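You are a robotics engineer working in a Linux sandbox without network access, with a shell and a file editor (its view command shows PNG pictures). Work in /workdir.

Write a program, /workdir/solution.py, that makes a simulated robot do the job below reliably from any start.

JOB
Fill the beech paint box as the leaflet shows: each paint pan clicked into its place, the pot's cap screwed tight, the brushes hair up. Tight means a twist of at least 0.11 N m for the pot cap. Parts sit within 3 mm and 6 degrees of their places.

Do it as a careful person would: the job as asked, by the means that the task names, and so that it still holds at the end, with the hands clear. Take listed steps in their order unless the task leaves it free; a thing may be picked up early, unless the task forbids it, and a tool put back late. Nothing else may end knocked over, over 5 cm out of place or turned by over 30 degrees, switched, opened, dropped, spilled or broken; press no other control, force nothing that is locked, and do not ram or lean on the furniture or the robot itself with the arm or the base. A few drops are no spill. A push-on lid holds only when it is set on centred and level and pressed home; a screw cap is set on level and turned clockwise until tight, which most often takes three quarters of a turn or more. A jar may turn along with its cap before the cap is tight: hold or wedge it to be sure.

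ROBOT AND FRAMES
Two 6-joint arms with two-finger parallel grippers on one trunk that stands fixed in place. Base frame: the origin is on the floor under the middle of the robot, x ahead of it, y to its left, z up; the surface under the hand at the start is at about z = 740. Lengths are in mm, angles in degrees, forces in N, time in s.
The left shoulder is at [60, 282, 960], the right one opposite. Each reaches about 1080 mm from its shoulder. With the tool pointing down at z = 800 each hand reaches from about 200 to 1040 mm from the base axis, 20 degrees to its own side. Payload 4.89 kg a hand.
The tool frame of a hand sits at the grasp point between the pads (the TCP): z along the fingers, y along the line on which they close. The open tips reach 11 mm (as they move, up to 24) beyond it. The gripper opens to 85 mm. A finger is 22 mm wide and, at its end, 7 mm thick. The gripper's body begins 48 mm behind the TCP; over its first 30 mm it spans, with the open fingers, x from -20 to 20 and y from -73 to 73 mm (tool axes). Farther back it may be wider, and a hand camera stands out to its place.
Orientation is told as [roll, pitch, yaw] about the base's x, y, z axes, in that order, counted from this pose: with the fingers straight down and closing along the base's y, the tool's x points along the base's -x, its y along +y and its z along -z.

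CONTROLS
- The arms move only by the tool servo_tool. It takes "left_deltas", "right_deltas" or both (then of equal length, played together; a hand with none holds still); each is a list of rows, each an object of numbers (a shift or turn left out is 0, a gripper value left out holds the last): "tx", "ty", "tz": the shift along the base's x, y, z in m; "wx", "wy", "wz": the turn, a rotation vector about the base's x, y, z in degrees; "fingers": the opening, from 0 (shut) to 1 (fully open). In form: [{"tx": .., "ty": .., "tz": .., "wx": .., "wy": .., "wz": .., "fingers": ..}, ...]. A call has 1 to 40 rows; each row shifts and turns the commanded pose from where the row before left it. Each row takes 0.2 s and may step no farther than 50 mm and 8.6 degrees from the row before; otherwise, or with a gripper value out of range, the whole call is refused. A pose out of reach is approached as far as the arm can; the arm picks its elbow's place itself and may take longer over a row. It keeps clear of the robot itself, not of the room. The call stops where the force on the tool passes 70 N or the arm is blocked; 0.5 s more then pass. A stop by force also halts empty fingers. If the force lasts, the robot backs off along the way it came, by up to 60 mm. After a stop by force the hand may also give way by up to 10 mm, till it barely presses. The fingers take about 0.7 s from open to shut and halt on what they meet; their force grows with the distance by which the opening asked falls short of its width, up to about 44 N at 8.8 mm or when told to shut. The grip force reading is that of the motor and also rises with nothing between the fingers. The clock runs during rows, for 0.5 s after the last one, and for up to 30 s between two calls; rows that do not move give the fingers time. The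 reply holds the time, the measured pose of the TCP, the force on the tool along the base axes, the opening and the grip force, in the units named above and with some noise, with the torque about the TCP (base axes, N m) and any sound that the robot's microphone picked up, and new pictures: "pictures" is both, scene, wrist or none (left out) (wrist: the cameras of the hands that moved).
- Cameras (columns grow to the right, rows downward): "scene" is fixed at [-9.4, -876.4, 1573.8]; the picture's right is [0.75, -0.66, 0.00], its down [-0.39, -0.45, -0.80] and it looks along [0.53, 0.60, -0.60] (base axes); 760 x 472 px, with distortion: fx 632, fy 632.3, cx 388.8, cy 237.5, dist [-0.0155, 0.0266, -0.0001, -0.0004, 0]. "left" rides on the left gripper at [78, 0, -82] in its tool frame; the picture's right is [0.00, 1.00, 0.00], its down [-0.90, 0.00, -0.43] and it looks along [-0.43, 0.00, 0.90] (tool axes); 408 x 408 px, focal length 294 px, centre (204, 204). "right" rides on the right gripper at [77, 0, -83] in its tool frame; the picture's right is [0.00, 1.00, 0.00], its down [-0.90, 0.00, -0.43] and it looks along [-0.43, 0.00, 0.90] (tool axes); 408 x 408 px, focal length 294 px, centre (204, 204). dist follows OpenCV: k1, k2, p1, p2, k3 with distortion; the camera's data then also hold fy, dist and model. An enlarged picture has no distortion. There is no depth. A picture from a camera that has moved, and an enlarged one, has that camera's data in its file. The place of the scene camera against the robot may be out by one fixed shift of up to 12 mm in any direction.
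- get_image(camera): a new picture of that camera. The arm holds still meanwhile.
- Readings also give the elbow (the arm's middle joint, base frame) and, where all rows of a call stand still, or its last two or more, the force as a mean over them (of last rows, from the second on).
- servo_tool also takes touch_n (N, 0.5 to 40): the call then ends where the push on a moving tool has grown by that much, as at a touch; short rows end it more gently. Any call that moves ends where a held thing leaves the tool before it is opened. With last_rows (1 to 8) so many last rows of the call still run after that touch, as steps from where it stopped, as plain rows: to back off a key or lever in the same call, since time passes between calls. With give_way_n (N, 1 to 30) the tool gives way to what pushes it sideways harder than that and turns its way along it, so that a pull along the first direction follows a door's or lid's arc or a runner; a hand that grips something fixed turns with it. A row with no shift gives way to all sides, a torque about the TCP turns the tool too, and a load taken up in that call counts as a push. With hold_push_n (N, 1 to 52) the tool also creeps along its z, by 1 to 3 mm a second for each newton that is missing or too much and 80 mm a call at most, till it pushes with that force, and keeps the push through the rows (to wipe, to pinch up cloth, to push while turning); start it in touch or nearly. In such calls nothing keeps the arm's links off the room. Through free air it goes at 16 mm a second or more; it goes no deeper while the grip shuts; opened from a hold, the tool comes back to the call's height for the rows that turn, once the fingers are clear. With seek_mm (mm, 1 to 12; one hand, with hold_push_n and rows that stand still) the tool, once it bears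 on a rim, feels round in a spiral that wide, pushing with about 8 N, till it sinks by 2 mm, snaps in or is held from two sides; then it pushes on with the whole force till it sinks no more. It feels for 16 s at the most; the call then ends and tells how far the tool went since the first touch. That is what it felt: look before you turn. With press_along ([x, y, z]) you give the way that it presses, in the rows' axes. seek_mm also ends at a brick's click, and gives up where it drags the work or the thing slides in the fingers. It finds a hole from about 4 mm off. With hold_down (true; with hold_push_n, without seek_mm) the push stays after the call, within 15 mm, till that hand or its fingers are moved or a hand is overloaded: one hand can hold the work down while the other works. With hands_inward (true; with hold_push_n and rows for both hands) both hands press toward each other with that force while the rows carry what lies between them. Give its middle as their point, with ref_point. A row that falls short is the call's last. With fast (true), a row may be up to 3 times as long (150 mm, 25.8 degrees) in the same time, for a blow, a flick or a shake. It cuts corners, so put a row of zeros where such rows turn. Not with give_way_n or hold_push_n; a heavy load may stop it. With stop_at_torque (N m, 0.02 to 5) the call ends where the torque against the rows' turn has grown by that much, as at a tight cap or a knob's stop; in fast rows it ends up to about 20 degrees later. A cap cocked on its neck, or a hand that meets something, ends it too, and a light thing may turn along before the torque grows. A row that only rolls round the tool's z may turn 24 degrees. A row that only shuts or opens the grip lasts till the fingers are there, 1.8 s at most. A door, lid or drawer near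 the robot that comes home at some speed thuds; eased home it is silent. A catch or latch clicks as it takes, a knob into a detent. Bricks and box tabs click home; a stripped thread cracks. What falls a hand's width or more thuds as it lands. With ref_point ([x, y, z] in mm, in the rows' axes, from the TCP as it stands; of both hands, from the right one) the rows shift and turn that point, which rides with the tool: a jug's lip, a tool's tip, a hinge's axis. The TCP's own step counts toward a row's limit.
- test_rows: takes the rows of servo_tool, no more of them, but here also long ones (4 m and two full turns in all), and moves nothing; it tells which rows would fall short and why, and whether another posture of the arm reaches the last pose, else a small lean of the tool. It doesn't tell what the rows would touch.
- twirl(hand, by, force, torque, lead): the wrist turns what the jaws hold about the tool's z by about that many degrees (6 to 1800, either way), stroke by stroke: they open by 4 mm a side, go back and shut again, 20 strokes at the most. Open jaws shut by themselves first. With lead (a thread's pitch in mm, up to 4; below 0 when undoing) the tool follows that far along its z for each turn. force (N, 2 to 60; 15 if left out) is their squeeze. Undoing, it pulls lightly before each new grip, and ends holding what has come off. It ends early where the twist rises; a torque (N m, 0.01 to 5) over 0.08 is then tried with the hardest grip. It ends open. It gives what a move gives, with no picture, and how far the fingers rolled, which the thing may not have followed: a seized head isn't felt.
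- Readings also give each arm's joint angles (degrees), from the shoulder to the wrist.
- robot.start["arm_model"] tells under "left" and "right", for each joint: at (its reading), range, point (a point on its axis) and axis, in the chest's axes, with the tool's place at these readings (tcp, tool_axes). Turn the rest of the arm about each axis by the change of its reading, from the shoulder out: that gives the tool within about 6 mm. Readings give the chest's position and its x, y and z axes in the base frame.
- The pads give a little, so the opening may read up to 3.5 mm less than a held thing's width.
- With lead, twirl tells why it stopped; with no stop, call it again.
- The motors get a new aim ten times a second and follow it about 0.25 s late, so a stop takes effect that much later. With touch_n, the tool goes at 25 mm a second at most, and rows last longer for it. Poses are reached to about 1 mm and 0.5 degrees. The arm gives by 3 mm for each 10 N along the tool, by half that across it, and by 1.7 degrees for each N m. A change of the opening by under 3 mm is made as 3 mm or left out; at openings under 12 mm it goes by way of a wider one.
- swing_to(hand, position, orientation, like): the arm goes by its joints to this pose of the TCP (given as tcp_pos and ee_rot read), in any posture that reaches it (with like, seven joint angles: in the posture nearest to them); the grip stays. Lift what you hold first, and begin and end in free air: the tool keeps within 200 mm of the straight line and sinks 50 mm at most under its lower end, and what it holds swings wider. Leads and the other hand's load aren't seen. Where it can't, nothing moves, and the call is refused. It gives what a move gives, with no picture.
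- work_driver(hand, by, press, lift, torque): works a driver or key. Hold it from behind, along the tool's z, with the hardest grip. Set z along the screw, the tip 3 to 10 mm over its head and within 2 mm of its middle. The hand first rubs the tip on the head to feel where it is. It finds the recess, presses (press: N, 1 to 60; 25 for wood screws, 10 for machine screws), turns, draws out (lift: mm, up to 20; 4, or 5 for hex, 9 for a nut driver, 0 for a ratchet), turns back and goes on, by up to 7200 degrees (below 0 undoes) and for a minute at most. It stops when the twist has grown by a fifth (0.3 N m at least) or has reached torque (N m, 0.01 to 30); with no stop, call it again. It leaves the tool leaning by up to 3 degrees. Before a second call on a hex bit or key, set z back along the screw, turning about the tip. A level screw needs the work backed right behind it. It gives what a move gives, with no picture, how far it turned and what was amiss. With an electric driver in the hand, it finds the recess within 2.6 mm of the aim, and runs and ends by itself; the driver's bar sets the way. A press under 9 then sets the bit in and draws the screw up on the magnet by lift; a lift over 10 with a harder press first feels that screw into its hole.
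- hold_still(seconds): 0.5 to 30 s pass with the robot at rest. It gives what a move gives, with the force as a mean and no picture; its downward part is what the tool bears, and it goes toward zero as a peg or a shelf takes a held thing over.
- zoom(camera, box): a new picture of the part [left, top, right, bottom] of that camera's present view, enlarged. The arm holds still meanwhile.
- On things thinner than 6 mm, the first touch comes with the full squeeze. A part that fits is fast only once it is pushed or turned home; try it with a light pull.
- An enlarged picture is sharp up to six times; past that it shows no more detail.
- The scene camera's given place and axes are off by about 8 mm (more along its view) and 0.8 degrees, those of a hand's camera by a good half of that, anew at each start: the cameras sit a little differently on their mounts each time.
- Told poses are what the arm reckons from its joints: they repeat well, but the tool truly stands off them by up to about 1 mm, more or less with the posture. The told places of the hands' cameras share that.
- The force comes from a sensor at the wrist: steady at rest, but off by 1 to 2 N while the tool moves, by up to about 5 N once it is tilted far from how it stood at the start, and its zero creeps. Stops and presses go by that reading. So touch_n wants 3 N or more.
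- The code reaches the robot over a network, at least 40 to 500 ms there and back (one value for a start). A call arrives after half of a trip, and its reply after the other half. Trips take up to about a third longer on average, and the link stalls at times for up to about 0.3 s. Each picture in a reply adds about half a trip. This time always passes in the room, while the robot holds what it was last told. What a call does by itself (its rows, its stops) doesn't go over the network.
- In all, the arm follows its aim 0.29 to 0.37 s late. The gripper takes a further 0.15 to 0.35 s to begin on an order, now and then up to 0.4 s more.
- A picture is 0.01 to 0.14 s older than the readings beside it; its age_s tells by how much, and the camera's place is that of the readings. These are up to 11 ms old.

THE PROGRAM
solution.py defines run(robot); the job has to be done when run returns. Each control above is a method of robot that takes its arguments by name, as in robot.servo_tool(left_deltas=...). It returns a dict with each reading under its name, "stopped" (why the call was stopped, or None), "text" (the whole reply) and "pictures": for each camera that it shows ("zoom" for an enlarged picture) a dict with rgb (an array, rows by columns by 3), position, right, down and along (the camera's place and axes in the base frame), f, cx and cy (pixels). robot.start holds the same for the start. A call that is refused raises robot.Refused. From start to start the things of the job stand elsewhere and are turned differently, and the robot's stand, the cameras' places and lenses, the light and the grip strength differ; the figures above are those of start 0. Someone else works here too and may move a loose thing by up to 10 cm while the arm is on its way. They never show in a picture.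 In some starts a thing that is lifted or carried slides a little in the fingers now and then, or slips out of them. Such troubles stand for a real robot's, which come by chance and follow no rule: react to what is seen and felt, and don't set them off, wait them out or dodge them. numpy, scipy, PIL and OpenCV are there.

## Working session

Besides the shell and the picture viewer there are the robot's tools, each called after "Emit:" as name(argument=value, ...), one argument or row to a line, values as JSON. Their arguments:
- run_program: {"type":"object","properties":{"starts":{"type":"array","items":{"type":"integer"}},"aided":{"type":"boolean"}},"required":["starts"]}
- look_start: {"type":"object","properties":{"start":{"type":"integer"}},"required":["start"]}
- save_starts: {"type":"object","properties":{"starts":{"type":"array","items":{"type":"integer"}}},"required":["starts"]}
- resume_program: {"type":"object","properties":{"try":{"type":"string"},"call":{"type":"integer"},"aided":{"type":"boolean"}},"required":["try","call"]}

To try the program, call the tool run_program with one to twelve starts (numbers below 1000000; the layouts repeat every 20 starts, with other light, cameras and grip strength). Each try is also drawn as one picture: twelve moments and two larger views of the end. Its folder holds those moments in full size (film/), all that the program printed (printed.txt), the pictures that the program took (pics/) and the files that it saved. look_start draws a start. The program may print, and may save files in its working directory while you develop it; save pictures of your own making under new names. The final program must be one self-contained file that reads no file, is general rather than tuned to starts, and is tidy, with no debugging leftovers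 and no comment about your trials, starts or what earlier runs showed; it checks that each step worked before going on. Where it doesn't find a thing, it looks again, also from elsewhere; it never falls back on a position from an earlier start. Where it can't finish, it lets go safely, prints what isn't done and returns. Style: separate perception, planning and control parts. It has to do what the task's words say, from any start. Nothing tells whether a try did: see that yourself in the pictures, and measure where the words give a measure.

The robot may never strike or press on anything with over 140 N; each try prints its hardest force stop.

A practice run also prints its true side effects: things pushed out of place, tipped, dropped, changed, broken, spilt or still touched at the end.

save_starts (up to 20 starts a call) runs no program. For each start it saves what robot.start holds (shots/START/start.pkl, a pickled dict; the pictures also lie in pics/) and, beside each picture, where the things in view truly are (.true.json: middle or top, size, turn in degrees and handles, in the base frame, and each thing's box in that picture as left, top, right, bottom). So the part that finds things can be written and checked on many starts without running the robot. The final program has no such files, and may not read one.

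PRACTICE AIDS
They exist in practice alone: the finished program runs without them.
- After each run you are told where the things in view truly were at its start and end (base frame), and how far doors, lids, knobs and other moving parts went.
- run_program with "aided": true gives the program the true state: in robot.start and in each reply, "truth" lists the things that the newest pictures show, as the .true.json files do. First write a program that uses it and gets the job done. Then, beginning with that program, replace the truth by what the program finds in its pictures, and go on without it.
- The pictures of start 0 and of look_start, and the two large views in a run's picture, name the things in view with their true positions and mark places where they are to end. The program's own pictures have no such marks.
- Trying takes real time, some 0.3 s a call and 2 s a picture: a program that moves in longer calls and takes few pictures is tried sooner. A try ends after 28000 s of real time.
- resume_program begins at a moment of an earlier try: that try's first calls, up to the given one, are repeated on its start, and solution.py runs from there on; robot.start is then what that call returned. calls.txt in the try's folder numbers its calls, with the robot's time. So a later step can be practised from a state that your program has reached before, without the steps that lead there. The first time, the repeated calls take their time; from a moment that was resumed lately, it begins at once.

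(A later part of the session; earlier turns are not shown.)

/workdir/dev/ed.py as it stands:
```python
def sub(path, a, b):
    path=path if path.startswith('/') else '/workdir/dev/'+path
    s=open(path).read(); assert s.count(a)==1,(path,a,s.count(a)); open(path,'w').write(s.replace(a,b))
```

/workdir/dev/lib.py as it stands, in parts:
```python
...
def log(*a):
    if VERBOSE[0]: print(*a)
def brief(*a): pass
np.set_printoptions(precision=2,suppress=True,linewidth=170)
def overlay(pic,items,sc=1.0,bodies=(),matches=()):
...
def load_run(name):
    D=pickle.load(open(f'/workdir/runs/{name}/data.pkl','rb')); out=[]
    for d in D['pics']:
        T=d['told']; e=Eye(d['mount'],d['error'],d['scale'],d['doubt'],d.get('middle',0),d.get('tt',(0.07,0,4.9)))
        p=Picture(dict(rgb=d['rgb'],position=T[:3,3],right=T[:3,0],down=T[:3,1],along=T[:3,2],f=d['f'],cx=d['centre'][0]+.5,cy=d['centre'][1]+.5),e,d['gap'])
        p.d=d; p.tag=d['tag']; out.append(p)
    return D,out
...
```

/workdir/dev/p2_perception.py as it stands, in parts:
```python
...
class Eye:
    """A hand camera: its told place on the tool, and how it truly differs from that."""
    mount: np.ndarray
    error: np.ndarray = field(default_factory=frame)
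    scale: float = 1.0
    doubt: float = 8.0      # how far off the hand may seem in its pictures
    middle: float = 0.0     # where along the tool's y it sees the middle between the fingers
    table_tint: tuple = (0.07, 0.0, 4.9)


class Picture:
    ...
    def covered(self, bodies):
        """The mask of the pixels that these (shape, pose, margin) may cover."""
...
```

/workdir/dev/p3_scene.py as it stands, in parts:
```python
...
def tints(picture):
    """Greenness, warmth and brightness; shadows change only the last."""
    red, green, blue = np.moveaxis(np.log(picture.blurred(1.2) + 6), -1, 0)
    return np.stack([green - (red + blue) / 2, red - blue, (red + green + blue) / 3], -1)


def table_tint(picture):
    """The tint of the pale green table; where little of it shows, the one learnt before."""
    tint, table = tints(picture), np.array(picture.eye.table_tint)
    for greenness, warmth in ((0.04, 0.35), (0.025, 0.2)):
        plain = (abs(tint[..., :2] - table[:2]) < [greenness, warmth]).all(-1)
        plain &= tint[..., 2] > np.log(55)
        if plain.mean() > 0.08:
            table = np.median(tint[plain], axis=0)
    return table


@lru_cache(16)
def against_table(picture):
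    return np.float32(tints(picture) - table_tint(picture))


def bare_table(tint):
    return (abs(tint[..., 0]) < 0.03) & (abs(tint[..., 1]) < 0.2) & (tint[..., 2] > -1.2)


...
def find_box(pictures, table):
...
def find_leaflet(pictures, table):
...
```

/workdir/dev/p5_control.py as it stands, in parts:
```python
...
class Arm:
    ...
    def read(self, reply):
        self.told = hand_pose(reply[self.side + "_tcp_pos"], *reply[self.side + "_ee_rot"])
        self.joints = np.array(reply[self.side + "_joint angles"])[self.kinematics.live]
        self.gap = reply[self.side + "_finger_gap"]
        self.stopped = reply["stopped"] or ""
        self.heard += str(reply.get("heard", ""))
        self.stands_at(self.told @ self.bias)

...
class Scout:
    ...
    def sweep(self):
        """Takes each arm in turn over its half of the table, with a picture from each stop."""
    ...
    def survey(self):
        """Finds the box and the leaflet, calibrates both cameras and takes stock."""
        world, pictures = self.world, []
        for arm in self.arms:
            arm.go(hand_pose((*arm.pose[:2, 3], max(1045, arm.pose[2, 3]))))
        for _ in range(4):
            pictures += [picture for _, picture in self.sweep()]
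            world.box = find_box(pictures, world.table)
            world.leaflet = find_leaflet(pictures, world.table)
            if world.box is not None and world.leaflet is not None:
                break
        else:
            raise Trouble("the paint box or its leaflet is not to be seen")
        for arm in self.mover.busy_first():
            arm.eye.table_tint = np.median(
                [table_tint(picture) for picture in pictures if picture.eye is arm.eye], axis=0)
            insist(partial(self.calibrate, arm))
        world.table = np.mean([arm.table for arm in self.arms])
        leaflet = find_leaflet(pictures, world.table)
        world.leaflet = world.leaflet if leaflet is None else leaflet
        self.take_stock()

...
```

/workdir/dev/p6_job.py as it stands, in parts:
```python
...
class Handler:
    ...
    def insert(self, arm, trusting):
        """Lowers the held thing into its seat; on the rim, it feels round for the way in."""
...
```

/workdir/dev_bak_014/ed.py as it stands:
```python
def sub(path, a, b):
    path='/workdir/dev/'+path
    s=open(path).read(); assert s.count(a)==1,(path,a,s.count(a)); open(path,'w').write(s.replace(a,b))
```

```bash
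cd /workdir; cat dev/t32.py; cat dev/t11.py; cat dev/t33.py; cat dev/t31.py; ls runs; ls shots | tr '\n' ' '; df -h /workdir | tail -1
```

```text
exec(open('/workdir/dev/lib.py').read())
ims=[]
for run in sys.argv[1:]:
    D,P=load_run(run)
    for i in range(8):
        p=P[i]; print(run,i,p.d['side'],table_tint(p))
        m=bare_table(against_table(p)); im=p.rgb.copy(); im[m]=im[m]*.5+[0,0,127]
        ims.append(cv2.resize(im.astype(np.uint8),(300,300)))
cv2.imwrite('/workdir/viz/m.png',np.vstack([np.hstack(ims[k:k+4]) for k in range(0,len(ims),4)])[...,::-1])
exec(open('dev/lib.py').read())
class A:
    def __init__(s,st,side):
        s.side=side; s.kinematics=Kinematics(st,side); s.joints=s.kinematics.solve(parking_pose(side)); s.busy=False; s.eye=Eye(told_mount(st,side)); s.pose=parking_pose(side); s.barred=[]; s.wide=Picture(st['pictures'][side],s.eye,85)
LF={0:(892,-30,.5),1:(824,-186,.5),2:(756,-30,2),3:(732,30,-4),4:(752,-14,-1),5:(752,-34,-1),6:(748,138,.5),7:(748,114,2),8:(748,-174,-1),9:(848,94,.5)}
def mk(s,flip=0):
    st=load_start(s); tr=truths(s); arms=[A(st,'left'),A(st,'right')]
    for a,b in (arms,arms[::-1]): a.neighbour=parked_bodies(b); a.eye.doubt=1.5
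    w=World(things_in_order()); b=tr['beech paint box']; w.box=level([*b['centre'][:2],740],b['yaw']); w.leaflet=level([*LF[s][:2],740],LF[s][2])
    for t in w.things:
        n={'eraser':'block eraser','dish':'mixing dish','pot':'square water pot','cap':'pot cap'}.get(t.name,t.name.replace(' pan',' paint pan').replace(' brush',' paintbrush'))
        if n not in tr: continue
        d=tr[n]
        if 'brush' in n:
            yaw=(d['yaw']+90)%180-90-90+180*flip
            t.pose=t.shape.settled(t.shape.resting(-X,[*d['centre'][:2],751.5],yaw))
            w.brush_rests[n]=level([*t.pose[:2,3],740],yaw)
        else: t.pose=level([*d['centre'][:2],740],d['yaw'])
    return w,arms
def solve(w,arms,t):
    out=[]
    for k in range(4):
        t0=time.time(); m=Planner(w,arms,t).carry(); t1=time.time()
        if m is None: out.append(f'{t.name}:NONE t{t1-t0:.1f}'); break
        a=m.arm; p0=shifted(t.pose@m.hold,Z*HOVER); p1=shifted(m.goal@m.hold,Z*HOVER)
        pa=plan_path(w,a.kinematics,a.pose,a.joints,p0,m.opening,w.obstacles())
        out.append(f"{t.name.split()[0]}:{a.side[0]}{'' if m.home else '*'} w{m.width:.0f} l{angle_between(p0[:3,2],-Z):.0f}/{angle_between(p1[:3,2],-Z):.0f} v{Planner(w,arms,t).box_in_view(a,m.goal@m.hold,m.width):.0f} p{pa and len(pa)} t{t1-t0:.1f}")
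        for o in arms:
            o.busy=o is a; o.pose=shifted(p1,Z*30) if o is a else parking_pose(o.side); o.joints=o.kinematics.solve(o.pose)
        t.pose=m.goal
        if m.home: t.done=True; break
    return out
if __name__=='__main__':
  for s in eval(sys.argv[1]):
    for flip in (0,1):
        w,arms=mk(s,flip); out=[]
        for t in w.things:
            if t.base and t.base.pose is None: t.base.pose=w.home(t.base)
            if t.pose is None or (flip and not t.shape.slender): t.pose=w.home(t); t.done=True; continue
            o=solve(w,arms,t)
            if t.shape.slender or len(o)>1 or ' l0/0' not in o[0] or re.search(r' v[12]?\d\d ',o[0]): out+=o
        print(s,flip,' | '.join(out))
exec(open('/workdir/dev/lib.py').read())
for run in sys.argv[1:]:
    D,P=load_run(run); last={}
    print(run)
    for i,p in enumerate(P):
        T={x['name']:x for x in p.d['truth'] or []}
        for n,hx in (('red paintbrush',-103.16),('green paintbrush',-60.16)):
            x=T.get(n); b=T.get('beech paint box')
            if x and b and x['tilt']<30:
                s=(x['tilt'],x['foot_top_z'][0],tuple(x['centre']))
                if last.get(n)!=s:
                    last[n]=s; h=apply(p.d['box'],(hx,59.64,0)); print('  ',i,p.tag,p.d['thing'],n,'tilt',x['tilt'],'foot',x['foot_top_z'][0],'off',np.array(x['centre'][:2])-h[:2])
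exec(open('/workdir/dev/lib.py').read())
D,P=load_run(sys.argv[1]); idx=eval(sys.argv[2])
ims=[cv2.resize(P[i].rgb.astype(np.uint8),(408,408)) for i in idx]
for i,im in zip(idx,ims): cv2.putText(im,str(i),(5,18),0,.6,(255,0,0),2)
while len(ims)%4: ims.append(0*ims[0])
cv2.imwrite('/workdir/viz/m.png',np.vstack([np.hstack(ims[k:k+4]) for k in range(0,len(ims),4)])[...,::-1])
002_start0
003_start0
004_start0
005_start0
006_start0
007_start0
007_start1
007_start2
007_start3
007_start4
007_start5
007_start6
007_start7
007_start8
007_start9
008_start0
008_start4
009_start0
009_start1
009_start2
010_start0
010_start1
010_start2
011_start2
012_start0
013_start0
013_start1
013_start2
014_start0
014_start1
014_start2
014_start3
015_start0
015_start3
016_start10
016_start11
016_start12
016_start13
016_start14
016_start15
0 1 10 11 12 13 14 15 16 17 18 19 2 3 4 5 6 7 8 9 /dev/vda        252G  6.1G   76G   8% /
```

```bash
cd /workdir; cat > dev/e.py <<'EOF'
import sys; sys.path.insert(0,'/workdir/dev')
from ed import sub
sub('p3_scene.py','''def table_tint(picture):
    """The tint of the pale green table; where little of it shows, the one learnt before."""
    tint, table = tints(picture), np.array(picture.eye.table_tint)
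    for greenness, warmth in ((0.04, 0.35), (0.025, 0.2)):
        plain = (abs(tint[..., :2] - table[:2]) < [greenness, warmth]).all(-1)
        plain &= tint[..., 2] > np.log(55)
        if plain.mean() > 0.08:
            table = np.median(tint[plain], axis=0)
    return table


@lru_cache(16)
def against_table(picture):
    return np.float32(tints(picture) - table_tint(picture))
''','''def tint_near(tint, guess, within):
    """The middle of the lit tints that lie this near to the guess; the guess, if they are few."""
    near = (abs(tint[..., :2] - guess[:2]) < within).all(-1) & (tint[..., 2] > np.log(55))
    return np.median(tint[near], axis=0) if near.mean() > 0.08 else guess


def table_tint(pictures):
    """The tint that prevails in one camera's views of the whole table."""
    tint = np.vstack([tints(picture)[~picture.covered([picture.hand])] for picture in pictures])
    guess = np.zeros(3)
    for within in (0.5, (0.03, 0.25), (0.02, 0.2), (0.02, 0.2)):
        guess = tint_near(tint, guess, within)
    return guess


@lru_cache(16)
def against_table(picture):
    tint = tints(picture)
    return np.float32(tint - tint_near(tint, picture.eye.table_tint, (0.02, 0.2)))
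''')
sub('p2_perception.py','''    table_tint: tuple = (0.07, 0.0, 4.9)
''','''    table_tint: np.ndarray = None
''')
EOF
python3 dev/e.py
cat > dev/t32.py <<'EOF'
exec(open('/workdir/dev/lib.py').read())
ims=[]
for run in sys.argv[1:]:
    D,P=load_run(run)
    P=P[:8]
    for side in ('left','right'):
        Q=[p for p in P if p.d['side']==side]
        tt=table_tint(Q)
        print(run,side,tt.round(3),'each',*[ (tints(p)[0,0]-against_table(p)[0,0]).round(3) for p in Q if not setattr(p.eye,'table_tint',tt)])
    print('   ',end=''); find_box(P,740); print('   ',end=''); find_leaflet(P,740)
    for p in P:
        m=bare_table(against_table(p)); im=p.rgb.copy(); im[m]=im[m]*.5+[0,0,127]
        ims.append(cv2.resize(im.astype(np.uint8),(200,200)))
cv2.imwrite('/workdir/viz/m.png',np.vstack([np.hstack(ims[k:k+8]) for k in range(0,len(ims),8)])[...,::-1])
EOF
sed -i 's/precision=2,suppress=True,linewidth=170/precision=3,suppress=True,linewidth=190/' dev/lib.py
python3 dev/t32.py 016_start10 016_start11 016_start12 016_start13 016_start14 016_start15 015_start0 015_start3
```

```text
016_start10 left [0.089 0.039 4.815] each [0.089 0.038 4.805] [0.087 0.04  4.81 ] [0.089 0.043 4.794] [0.089 0.041 4.837]
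016_start10 right [0.081 0.093 5.051] each [0.08  0.093 5.15 ] [0.081 0.091 4.993] [0.084 0.099 4.939] [0.08  0.095 5.13 ]
   find_box 0.65 [684. -22. 740.  -0.  -0. -95.]
   find_leaflet 0.73 [824.   86.  740.    0.    0.   -8.5]
016_start11 left [0.079 0.06  4.834] each [0.079 0.051 4.864] [0.079 0.094 4.923] [0.079 0.106 4.81 ] [0.077 0.05  4.815]
016_start11 right [0.072 0.108 5.078] each [0.071 0.109 5.118] [0.073 0.109 5.032] [0.073 0.107 5.072] [0.07  0.107 5.058]
   find_box 0.7 [604. 134. 740.   0.   0. -85.]
   find_leaflet 0.7 [752.  170.  740.    0.    0.    0.5]
016_start12 left [0.083 0.028 4.659] each [0.084 0.024 4.623] [0.082 0.034 4.711] [0.081 0.036 4.67 ] [0.082 0.026 4.658]
016_start12 right [0.059 0.153 5.045] each [0.056 0.151 5.116] [0.062 0.154 4.945] [0.062 0.155 4.99 ] [0.057 0.152 5.067]
   find_box 0.62 [440.  14. 740.   0.   0.  -5.]
   find_leaflet 0.75 [808.   82.  740.    0.    0.    0.5]
016_start13 left [0.08  0.122 4.931] each [0.08  0.12  4.959] [0.079 0.126 4.938] [0.079 0.125 4.837] [0.079 0.12  4.956]
016_start13 right [0.077 0.08  4.891] each [0.075 0.08  5.019] [0.079 0.079 4.791] [0.079 0.085 4.656] [0.075 0.081 4.984]
   find_box 0.65 [672. -70. 740.   0.   0. -75.]
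   find_leaflet 0.74 [852.  -98.  740.    0.    0.    0.5]
016_start14 left [0.065 0.056 4.868] each [0.065 0.054 4.849] [0.063 0.059 4.849] [0.064 0.063 4.821] [0.065 0.055 4.91 ]
016_start14 right [0.061 0.042 5.015] each [0.061 0.042 5.096] [0.062 0.042 4.945] [0.064 0.047 4.882] [0.06  0.043 5.095]
   find_box 0.63 [712.  14. 740.  -0.  -0. -95.]
   find_leaflet 0.78 [896.   46.  740.    0.    0.    0.5]
016_start15 left [0.061 0.096 4.785] each [0.061 0.094 4.803] [0.061 0.103 4.785] [0.059 0.096 4.841] [0.06  0.092 4.755]
016_start15 right [0.065 0.079 5.036] each [0.065 0.08  5.2  ] [0.065 0.073 4.9  ] [0.066 0.082 4.883] [0.065 0.079 5.192]
   find_box 0.72 [744. -66. 740.  -0.  -0. -90.]
   find_leaflet 0.76 [900. -62. 740.   0.   0.   2.]
015_start0 left [ 0.068 -0.006  4.91 ] each [ 0.069 -0.013  4.91 ] [0.066 0.005 4.903] [0.067 0.004 5.034] [ 0.069 -0.012  4.893]
015_start0 right [0.07  0.003 5.131] each [0.069 0.003 5.241] [0.07  0.004 5.091] [0.074 0.008 4.892] [0.069 0.003 5.168]
   find_box 0.71 [680.   2. 740.   0.   0. 100.]
   find_leaflet 0.73 [892.  -34.  740.    0.    0.    0.5]
015_start3 left [ 0.082 -0.011  5.028] each [ 0.083 -0.011  5.025] [ 0.08  -0.015  5.005] [ 0.083 -0.006  4.922] [ 0.082 -0.006  5.106]
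015_start3 right [ 0.077 -0.072  5.156] each [ 0.075 -0.071  5.266] [ 0.077 -0.073  5.175] [ 0.079 -0.064  5.091] [ 0.076 -0.07   5.135]
   find_box 0.63 [588.  30. 740.  -0.  -0. -90.]
   find_leaflet 0.72 [736.  30. 740.   0.   0.  -4.]
```

View /workdir/viz/m.png

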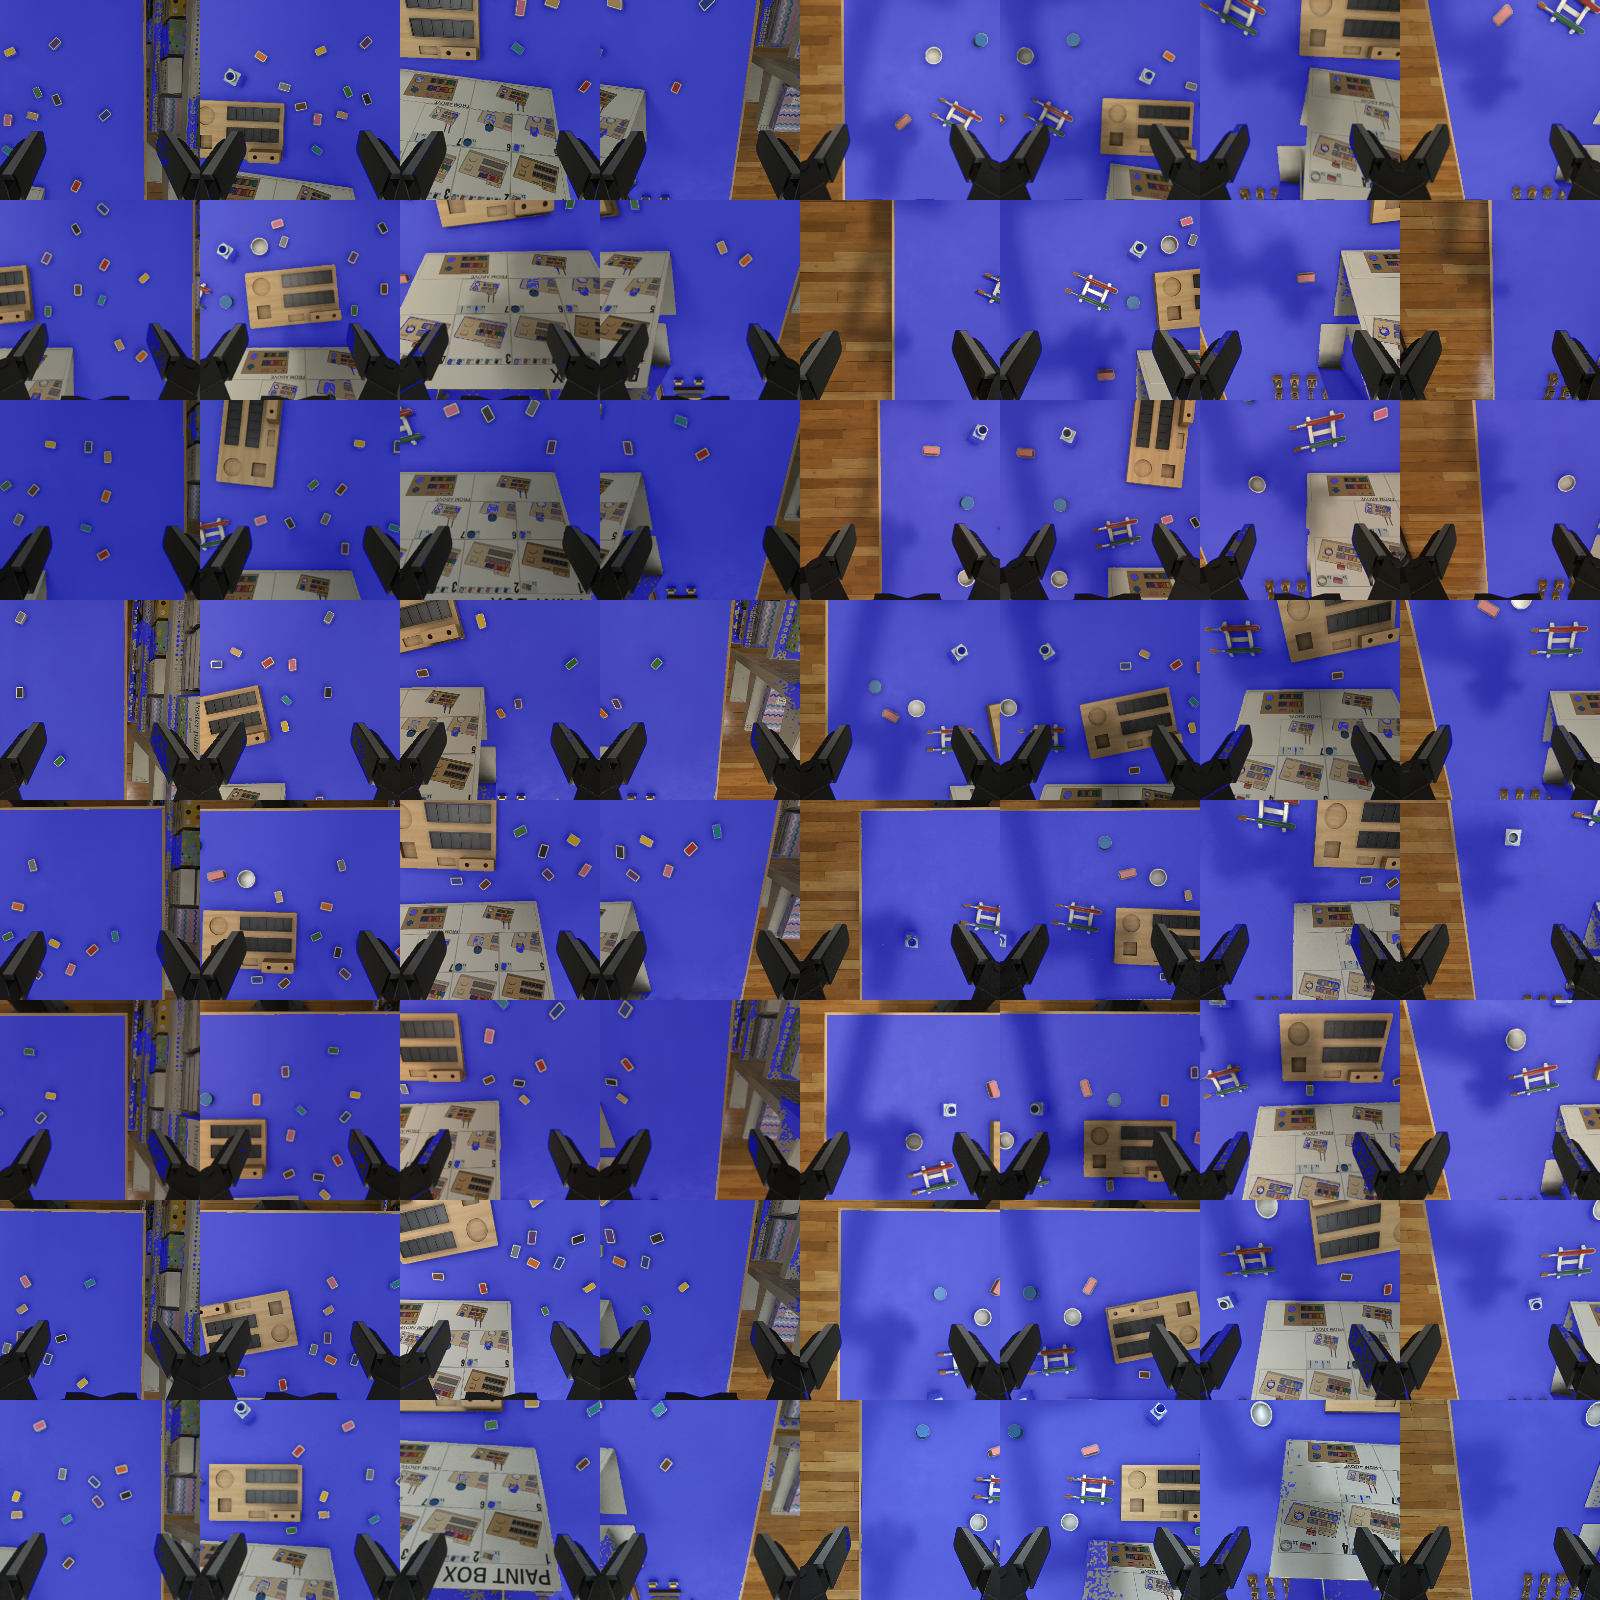

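```bash
cd /workdir; cat > dev/e.py <<'EOF'
import sys; sys.path.insert(0,'/workdir/dev')
from ed import sub
sub('p5_control.py','''            pictures += [picture for _, picture in self.sweep()]
            world.box = find_box''','''            pictures += [picture for _, picture in self.sweep()]
            for arm in self.arms:
                arm.eye.table_tint = table_tint(
                    [picture for picture in (arm.wide, *pictures) if picture.eye is arm.eye])
            world.box = find_box''')
sub('p5_control.py','''            arm.eye.table_tint = np.median(
                [table_tint(picture) for picture in pictures if picture.eye is arm.eye], axis=0)
''','')
EOF
python3 dev/e.py
for r in 015_start0 015_start3 016_start10 016_start12 016_start13 016_start14 016_start15; do echo == $r; awk '/checkpoint.*red brush/{f=1} /checkpoint.*inspect/{f=0} f' runs/$r/log.txt | grep -E "plan|gripped|grip |miss|touch|seated|firmer|sought|load" | cut -c1-230; done; python3 dev/t33.py 015_start0 015_start3 016_start10 016_start12 016_start13 016_start14 016_start15
```

```text
== 015_start0
[992s p237] plan red brush right True [  17.2     0.     60.76   -0.   -117.     -0.  ] 9 [ 643.56 -104.84  828.06]
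[1006s p238] gripped [754.1, -274.2, 774.2] [0.0, -27.1, 95.5] F [0.2, -0.2, 1.1] M [-0.04, 0.03, 0.05] gap 8.3 43.6 |  
[1006s p239] grip 0.48 180 [ 0.   -0.    0.71  0.   -0.    0.  ] [-45.71  -0.48  42.6    0.   117.18  -0.  ]
[1013s p240] load 0.54 0.09 [ 0.01  0.    0.09 -0.   -0.   -0.  ]
[1017s p242] load 0.52 0.0 [ 0. -0.  0. -0. -0. -0.]
[1017s p243] miss [-0.13  0.42 26.49  0.17  0.17 -0.  ]
[1021s p243] touch at 1.8 [658.5, -116.3, 824.9] [0.3, 63.0, -38.8] F [1.3, 0.1, 2.5] M [-0.03, 0.01, 0.1] gap 8.3 43.9 | stopped in row 11 (right hand): the force on the tool changed by as mu 
[1025s p244] seated 0.85 177 [-1.22  0.7   0.06  0.05 -0.19  0.04] [1.58 0.06 0.2 ]
[1025s p244] plan green brush right True [  17.2     0.     60.76   -0.   -117.     -0.  ] 9 [637.09 -64.05 826.91]
[1031s p245] plan green brush right True [  17.2     0.     60.76   -0.   -117.     -0.  ] 9 [637.09 -64.05 826.91]
[1040s p246] gripped [804.2, -268.5, 773.6] [0.0, -28.0, 95.2] F [-0.3, 0.0, 1.0] M [-0.05, -0.02, -0.01] gap 8.3 43.5 |  
[1040s p247] grip 0.35 182 [-0.03  0.   -0.45 -0.    0.02 -0.  ] [-46.69  -0.48  43.76  -0.   117.09   0.  ]
[1046s p248] load 0.29 0.02 [-0.01  0.   -0.02 -0.    0.01 -0.  ]
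[1050s p250] load 0.28 0.08 [ 0.01  0.   -0.08 -0.   -0.01  0.  ]
[1050s p251] miss [ 0.11  0.36 26.61  0.2   0.14 -0.  ]
[1054s p251] touch at 0.0 [619.1, -57.8, 823.4] [0.5, 62.8, 161.6] F [0.9, 0.5, 0.5] M [-0.05, 0.01, -0.09] gap 8.3 43.5 | stopped in row 12 (right hand): the force on the tool changed by as mu 
[1058s p252] seated 0.74 178 [-0.09  0.1   0.04 -0.43 -0.13 -0.02] [0.62 0.04 0.45]
== 015_start3
[658s p215] plan red brush right True [  17.2     0.     60.76   -0.   -117.     -0.  ] 9 [647.19 133.75 828.12]
[668s p216] gripped [554.5, -177.7, 774.6] [-0.5, -27.3, 85.7] F [0.1, 0.2, 1.4] M [-0.09, 0.02, -0.01] gap 8.4 33.9 |  
[668s p217] grip 0.5 174 [ 0.01 -0.    1.14 -0.   -0.01 -0.  ] [-44.86  -0.52  42.69  -0.   117.17   0.  ]
[673s p218] load 0.59 0.2 [-0.   0.   0.2 -0.   0.  -0. ]
[675s p220] load 0.64 0.11 [ 0.02  0.    0.11  0.   -0.02 -0.  ]
[675s p221] miss [-0.35 -0.38 26.18 -0.23  0.29  0.  ]
[677s p221] touch at 22.7 [631.7, 143.8, 844.7] [-0.5, 63.0, 149.7] F [0.8, -1.3, 0.0] M [0.1, -0.09, 0.16] gap 8.4 33.7 | stopped in row 3 (right hand): the force on the tool changed by as muc 
[696s p221] sought 1.7 [633.5, 145.0, 823.5] [0.1, 63.4, 151.1] F [-2.3, -0.7, 6.6] M [-0.04, -0.22, 0.14] gap 8.4 33.6 |  
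[699s p222] seated 0.81 182 [ 1.42 -1.71 -0.01  0.01 -2.93 -0.32] [ 2.58 -0.1   2.93]
[714s p228] plan green brush right True [  17.2     0.     60.76   -0.   -117.     -0.  ] 9 [648.83  92.02 826.4 ]
[728s p229] gripped [602.2, -181.9, 772.8] [-0.6, -27.0, 85.4] F [0.8, 0.0, 2.0] M [-0.08, 0.09, 0.05] gap 8.4 33.7 |  
[728s p230] grip 0.32 174 [ 0.01  0.    0.52 -0.   -0.01 -0.  ] [-46.46  -0.52  42.07  -0.   117.05   0.  ]
[734s p231] load 0.4 0.01 [ 0.02  0.   -0.01 -0.   -0.02 -0.  ]
[736s p233] load 0.4 0.02 [ 0.01  0.   -0.02  0.   -0.01 -0.  ]
[736s p234] miss [-0.5  -0.11 26.79  0.25  0.25 -0.  ]
[738s p234] touch at 20.9 [632.1, 95.7, 844.1] [0.6, 63.1, 169.6] F [0.9, -1.3, 0.4] M [0.09, -0.01, 0.19] gap 8.4 33.7 | stopped in row 4 (right hand): the force on the tool changed by as muc 
[757s p234] sought 1.3 [633.3, 97.7, 824.5] [0.3, 63.1, 169.3] F [-3.4, -1.2, 9.7] M [0.02, 0.32, 0.04] gap 8.4 34.1 |  
[760s p235] seated 0.71 183 [ 2.66 -2.42 -0.    0.29 -3.29 -0.09] [ 2.92 -0.11  3.3 ]
== 016_start10
[726s p246] plan red brush right True [  17.2     0.     60.76   -0.   -117.     -0.  ] 9 [753.36  78.95 828.72]
[735s p247] gripped [638.9, -282.9, 774.7] [0.0, -26.9, 61.8] F [0.4, 1.2, 1.1] M [-0.29, 0.0, -0.05] gap 8.5 41.2 |  
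[735s p248] grip 0.41 177 [ 0.01 -0.    0.25  0.   -0.01  0.  ] [-45.75  -0.51  43.71   0.   117.13  -0.  ]
[740s p249] load 0.5 0.07 [ 0.01  0.   -0.07 -0.   -0.01  0.  ]
[743s p251] load 0.46 0.04 [-0.    0.   -0.04 -0.    0.   -0.  ]
[743s p252] miss [ 0.01 -0.98 26.15  0.44 -0.18  0.  ]
[745s p253] load 0.44 0.04 [-0.    0.   -0.04 -0.    0.   -0.  ]
[745s p254] miss [ 0.01 -0.04 25.82  0.45 -0.17  0.  ]
[748s p254] touch at 0.7 [-0.63 -0.14] [741.9, 93.8, 825.1] [0.7, 62.8, 128.5] F [0.4, -1.6, 0.8] M [-0.07, -0.03, 0.25] gap 8.5 40.8 | stopped in row 11 (right hand): the force on the tool changed by as mu 
[751s p255] seated 0.82 173 [ 0.28  0.08 -0.01  0.06  0.19  0.02] [ 0.5  -0.01  0.2 ]
[751s p255] plan green brush right True [  17.2     0.     60.76   -0.   -117.     -0.  ] 9 [750.74  36.66 827.65]
[756s p256] plan green brush right True [  17.2     0.     60.76   -0.   -117.     -0.  ] 9 [750.74  36.66 827.65]
[764s p257] gripped [684.6, -305.7, 773.7] [-0.4, -26.7, 61.2] F [0.4, 1.5, 1.4] M [-0.29, 0.01, -0.06] gap 8.5 41.1 |  
[764s p258] grip 0.36 180 [ 0.   -0.    0.44 -0.   -0.   -0.  ] [-45.24  -0.51  42.79  -0.   116.91   0.  ]
[771s p259] load 0.53 0.03 [-0.    0.   -0.03  0.    0.    0.  ]
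[773s p261] load 0.49 0.03 [-0.    0.   -0.03  0.    0.    0.  ]
[773s p262] miss [ 0.19  0.59 26.29 -0.19  0.08  0.  ]
[777s p262] touch at 0.7 [-0.58  0.57] [744.2, 21.1, 823.6] [-0.3, 63.3, -112.8] F [2.3, 1.7, 4.0] M [-0.59, 0.05, 0.11] gap 8.5 40.7 | stopped in row 11 (right hand): the force on the tool changed by as mu 
[780s p263] seated 0.84 178 [-0.24  1.59  0.01  0.1  -0.08 -0.01] [1.52 0.01 0.13]
== 016_start12
[720s p210] plan red brush right True [  17.2     0.     60.76   -0.   -117.     -0.  ] 9 [348.27  79.35 829.  ]
[733s p211] gripped [681.3, -111.2, 772.2] [-0.3, -27.3, 101.6] F [-0.2, 0.6, 0.6] M [-0.06, -0.02, -0.06] gap 8.6 35.2 |  
[733s p212] grip 0.3 175 [-0.    0.   -0.92  0.    0.   -0.  ] [-47.29  -0.05  43.34   0.   117.26  -0.  ]
[739s p213] load 0.37 0.97 [-0.    0.   -0.97  0.    0.   -0.  ]
[741s p215] load 0.39 0.93 [-0.    0.   -0.93  0.    0.   -0.  ]
[741s p216] miss [-0.09 -0.27 25.85  0.04  0.18 -0.  ]
[745s p216] touch at 0.1 [-0.15 -0.21] [353.3, 96.0, 824.1] [0.4, 62.6, 74.2] F [0.3, -1.0, 0.9] M [0.04, 0.14, 0.0] gap 8.6 35.0 | stopped in row 11 (right hand): the force on the tool changed by as mu 
[748s p217] seated 0.89 172 [ 0.82 -1.03 -0.   -0.15  0.19  0.02] [ 1.35 -0.    0.24]
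[748s p217] plan green brush right True [  17.2     0.     60.76   -0.   -117.     -0.  ] 9 [391.63  74.66 827.13]
[758s p218] gripped [729.4, -100.7, 773.2] [0.5, -27.2, 101.7] F [0.1, 0.7, 1.4] M [-0.13, 0.01, -0.02] gap 8.6 35.2 |  
[758s p219] grip 0.35 180 [ 0.01  0.    0.34  0.   -0.01  0.  ] [-45.72  -0.05  42.29   0.   117.    -0.  ]
[765s p220] load 0.49 0.02 [-0.    0.    0.02  0.    0.   -0.  ]
[767s p222] load 0.44 0.06 [-0.01  0.    0.06 -0.    0.01 -0.  ]
[767s p223] miss [ 0.06  0.08 25.54  0.23 -0.05  0.  ]
[771s p223] touch at 0.3 [ 0.26 -0.24] [390.1, 91.8, 823.3] [0.7, 62.7, 93.7] F [0.8, -1.2, 0.5] M [0.08, 0.1, 0.05] gap 8.6 34.8 | stopped in row 11 (right hand): the force on the tool changed by as mu 
[774s p224] seated 0.81 175 [ 0.69 -0.46  0.01 -0.04  0.12 -0.04] [0.92 0.01 0.12]
== 016_start13
[682s p212] plan red brush right True [  17.2     0.     60.76   -0.   -117.     -0.  ] 9 [710.13  43.59 830.03]
[693s p213] gripped [697.4, -313.4, 772.5] [-0.2, -27.3, 92.0] F [-0.4, -0.6, 0.3] M [0.06, -0.09, -0.03] gap 8.4 35.8 |  
[693s p214] grip 0.3 170 [-0.    0.   -0.53  0.    0.   -0.  ] [-46.82  -0.11  42.74   0.   117.21  -0.  ]
[698s p215] load 0.42 0.14 [ 0.01  0.    0.14  0.   -0.   -0.  ]
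[701s p217] load 0.38 0.14 [ 0.    0.    0.14 -0.   -0.   -0.  ]
[701s p218] miss [-0.5   0.27 25.71 -0.07 -0.27 -0.  ]
[705s p218] touch at -0.2 [-0.93 -0.03] [696.2, 48.3, 826.5] [-0.5, 62.8, 161.1] F [2.0, -2.1, -2.2] M [0.1, -0.3, 0.18] gap 8.4 36.1 | stopped in row 12 (right hand): the force on the tool changed by as mu 
[708s p219] seated 0.86 169 [ 0.15  0.4   0.01 -0.05  0.18 -0.  ] [0.58 0.01 0.19]
[708s p219] plan green brush right True [  17.2     0.     60.76   -0.   -117.     -0.  ] 9 [718.37   1.63 829.38]
[719s p220] gripped [746.1, -312.2, 773.0] [0.0, -26.9, 92.2] F [-0.1, -0.8, 0.1] M [0.1, -0.06, -0.02] gap 8.4 35.7 |  
[719s p221] grip 0.42 175 [ 0.   -0.   -0.63  0.   -0.01  0.  ] [-47.08  -0.11  42.84   0.   116.75  -0.  ]
[726s p222] load 0.4 0.06 [ 0.   -0.   -0.06  0.   -0.    0.  ]
[728s p224] load 0.36 0.1 [-0.  -0.  -0.1  0.   0.   0. ]
[728s p225] miss [ 0.12  0.41 26.36 -0.06 -0.18 -0.  ]
[732s p225] touch at 0.5 [0.22 0.56] [728.9, -13.1, 826.3] [0.2, 63.2, -57.7] F [-0.4, -0.1, 4.1] M [-0.24, -0.14, 0.0] gap 8.4 36.0 | stopped in row 12 (right hand): the force on the tool changed by as mu 
[735s p226] seated 0.81 174 [-1.64  0.61  0.02  0.89  0.07 -0.02] [1.61 0.02 0.89]
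== 016_start14
[1340s p351] plan red brush right True [  17.2     0.     60.76   -0.   -117.     -0.  ] 9 [779.04 113.19 829.5 ]
[1351s p352] gripped [636.1, -211.5, 773.3] [-0.2, -27.1, 80.3] F [-0.1, 1.3, -0.1] M [-0.21, 0.03, 0.05] gap 8.3 39.0 |  
[1351s p353] grip 0.33 159 [ 0.   -0.   -0.22  0.   -0.   -0.  ] [-46.47   0.97  42.6    0.   117.02  -0.  ]
[1357s p354] load 0.52 0.03 [ 0.    0.    0.03  0.   -0.    0.  ]
[1360s p356] load 0.52 0.03 [-0.   -0.    0.03 -0.    0.    0.  ]
[1360s p357] miss [-0.03 -0.48 26.25  0.1  -0.08  0.  ]
[1365s p357] touch at 0.3 [ 0.03 -0.4 ] [765.1, 121.5, 825.0] [0.3, 63.0, 147.7] F [-4.3, -0.4, 4.5] M [0.32, 0.12, 0.42] gap 8.3 38.3 | stopped in row 12 (right hand): the force on the tool changed by as mu 
[1368s p358] seated 0.92 174 [ 0.3  -0.43  0.03 -0.02  0.1   0.01] [0.58 0.03 0.1 ]
[1368s p358] plan green brush right True [  17.2     0.     60.76   -0.   -117.     -0.  ] 9 [776.92  69.76 827.79]
[1379s p359] gripped [683.7, -219.6, 772.3] [-0.4, -26.8, 80.3] F [0.2, 1.8, -0.1] M [-0.24, 0.06, 0.07] gap 8.3 39.0 |  
[1379s p360] grip 0.3 161 [-0.    0.   -0.54  0.    0.    0.  ] [-47.06   0.97  42.93   0.   116.87  -0.  ]
[1387s p361] load 0.23 0.22 [ 0.    0.   -0.22  0.   -0.    0.  ]
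[1390s p363] load 0.26 0.22 [ 0.   -0.   -0.22  0.   -0.    0.  ]
[1390s p364] miss [ 0.56  0.33 26.1  -0.06  0.42  0.  ]
[1395s p364] touch at -0.2 [-0.04  0.37] [782.2, 52.6, 824.4] [0.1, 63.5, -72.6] F [0.4, 3.6, 1.1] M [-0.36, 0.04, 0.25] gap 8.3 38.7 | stopped in row 12 (right hand): the force on the tool changed by as mu 
[1398s p365] seated 0.79 179 [-0.62  0.64  0.02  0.85  0.15  0.  ] [0.55 0.01 0.86]
== 016_start15
[768s p229] plan red brush right True [  17.2     0.     60.76   -0.   -117.     -0.  ] 9 [798.35  31.19 829.33]
[780s p230] gripped [796.4, -363.9, 772.3] [0.2, -27.5, 104.4] F [-1.1, -0.6, 0.6] M [0.1, -0.11, -0.11] gap 8.5 39.4 |  
[780s p231] grip 0.41 165 [-0.   -0.   -0.64  0.   -0.    0.  ] [-46.68  -0.5   42.46   0.   117.25  -0.  ]
[786s p232] load 0.32 0.38 [-0.   -0.   -0.38 -0.   -0.    0.  ]
[789s p234] load 0.27 0.47 [-0.    0.   -0.47 -0.   -0.   -0.  ]
[789s p235] miss [-0.34  0.06 26.25 -0.11  0.24  0.  ]
[793s p235] touch at -0.6 [-0.5  -0.05] [788.5, 40.4, 823.9] [-0.2, 62.9, 149.4] F [3.2, 2.2, 2.6] M [-0.04, 0.19, -0.39] gap 8.5 39.8 | stopped in row 12 (right hand): the force on the tool changed by as mu 
[796s p236] seated 0.91 169 [ 0.38  0.05  0.02 -0.25  0.08 -0.  ] [0.58 0.02 0.26]
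[796s p236] plan green brush right True [  17.2     0.     60.76   -0.   -117.     -0.  ] 9 [801.63 -10.73 828.29]
[806s p237] gripped [845.0, -352.4, 773.9] [-0.5, -27.2, 104.1] F [-0.9, -0.5, 0.8] M [0.06, -0.08, -0.09] gap 8.5 39.7 |  
[806s p238] grip 0.41 171 [ 0.   -0.   -0.11 -0.   -0.   -0.  ] [-46.36  -0.49  43.09  -0.   116.94   0.  ]
[813s p239] load 0.28 0.06 [ 0.   -0.   -0.06 -0.   -0.   -0.  ]
[816s p241] load 0.27 0.01 [ 0.   -0.   -0.01 -0.   -0.   -0.  ]
[816s p242] miss [ 0.22 -0.09 26.18 -0.36 -0.06 -0.  ]
[820s p242] touch at -0.0 [-0.04 -0.42] [806.8, -28.1, 824.7] [-0.8, 62.8, -72.8] F [-2.6, -0.1, 0.3] M [0.12, -0.19, -0.49] gap 8.5 40.1 | stopped in row 12 (right hand): the force on the tool changed by as mu 
[822s p243] seated 0.73 172 [0.22 0.21 0.01 0.13 0.07 0.  ] [0.3  0.01 0.15]
015_start0
   239 red brush red brush red paintbrush tilt 0 foot 811.0 off [0.358 1.864]
   240 red brush red brush red paintbrush tilt 1 foot 811.0 off [0.358 0.864]
   241 red brush red brush red paintbrush tilt 1 foot 788.0 off [-1.532  0.215]
   243 red brush None red paintbrush tilt 0 foot 764.0 off [-0.427  0.143]
   247 green brush green brush green paintbrush tilt 1 foot 815.0 off [-0.077 -0.038]
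   249 green brush green brush green paintbrush tilt 1 foot 790.0 off [-0.354 -0.534]
   250 green brush green brush green paintbrush tilt 1 foot 790.0 off [-0.354 -0.534]
   251 green brush None green paintbrush tilt 0 foot 764.0 off [-0.21  -0.787]
015_start3
   217 red brush red brush red paintbrush tilt 0 foot 812.0 off [ 1.74  -0.895]
   219 red brush red brush red paintbrush tilt 0 foot 788.0 off [ 1.248 -0.374]
   221 red brush None red paintbrush tilt 0 foot 764.0 off [2.448 1.325]
   230 green brush green brush green paintbrush tilt 0 foot 812.0 off [ 2.166 -0.022]
   231 green brush green brush green paintbrush tilt 0 foot 812.0 off [ 1.166 -0.022]
   232 green brush green brush green paintbrush tilt 0 foot 789.0 off [ 0.917 -0.153]
   234 green brush None red paintbrush tilt 0 foot 764.0 off [1.254 2.159]
   234 green brush None green paintbrush tilt 1 foot 764.0 off [1.752 3.156]
016_start10
   248 red brush red brush red paintbrush tilt 1 foot 813.0 off [-0.072 -0.189]
   249 red brush red brush red paintbrush tilt 1 foot 813.0 off [ 0.928 -1.189]
   250 red brush red brush red paintbrush tilt 1 foot 789.0 off [ 1.58 -0.23]
   252 red brush red brush red paintbrush tilt 1 foot 789.0 off [ 0.568 -1.032]
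   254 red brush None red paintbrush tilt 0 foot 764.0 off [-0.567  0.158]
   258 green brush green brush green paintbrush tilt 0 foot 814.0 off [0.307 0.117]
   260 green brush green brush green paintbrush tilt 0 foot 789.0 off [ 0.938 -0.054]
   262 green brush None red paintbrush tilt 0 foot 764.0 off [ 1.089 -0.153]
   262 green brush None green paintbrush tilt 0 foot 764.0 off [ 1.031 -0.197]
016_start12
   212 red brush red brush red paintbrush tilt 1 foot 814.0 off [-0.193  0.511]
   214 red brush red brush red paintbrush tilt 1 foot 790.0 off [ 0.262 -0.097]
   216 red brush None red paintbrush tilt 0 foot 764.0 off [0.132 0.698]
   219 green brush green brush green paintbrush tilt 0 foot 815.0 off [-0.557  0.853]
   220 green brush green brush green paintbrush tilt 1 foot 815.0 off [-0.557  0.853]
   221 green brush green brush green paintbrush tilt 1 foot 789.0 off [-0.492 -1.209]
   223 green brush None green paintbrush tilt 0 foot 764.0 off [-0.562 -0.127]
016_start13
   214 red brush red brush red paintbrush tilt 0 foot 813.0 off [-0.213 -0.589]
   216 red brush red brush red paintbrush tilt 0 foot 790.0 off [ 1.151 -0.249]
   218 red brush None red paintbrush tilt 0 foot 764.0 off [ 1.299 -0.702]
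   221 green brush green brush green paintbrush tilt 0 foot 815.0 off [2.578 0.404]
   223 green brush green brush green paintbrush tilt 0 foot 790.0 off [0.801 0.208]
   225 green brush None green paintbrush tilt 4 foot 764.0 off [-1.971  2.225]
   245 green brush None green paintbrush tilt 4 foot 764.0 off [1.521 3.076]
   246 green brush None green paintbrush tilt 4 foot 764.0 off [-2.479 -2.924]
   252 green brush None green paintbrush tilt 1 foot 764.0 off [-0.373  0.992]
   253 green brush None green paintbrush tilt 3 foot 764.0 off [-2.373 -2.008]
016_start14
016_start15
   231 red brush red brush red paintbrush tilt 0 foot 815.0 off [-0.431  0.797]
   232 red brush red brush red paintbrush tilt 1 foot 815.0 off [-0.431  0.797]
   233 red brush red brush red paintbrush tilt 0 foot 791.0 off [-1.168 -0.25 ]
   235 red brush None red paintbrush tilt 0 foot 764.0 off [-1.033 -0.222]
   238 green brush green brush green paintbrush tilt 0 foot 816.0 off [0.329 1.756]
   240 green brush green brush green paintbrush tilt 1 foot 790.0 off [-0.748  1.07 ]
   241 green brush green brush green paintbrush tilt 1 foot 790.0 off [0.252 1.07 ]
   242 green brush None green paintbrush tilt 0 foot 764.0 off [-0.703 -0.203]
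```

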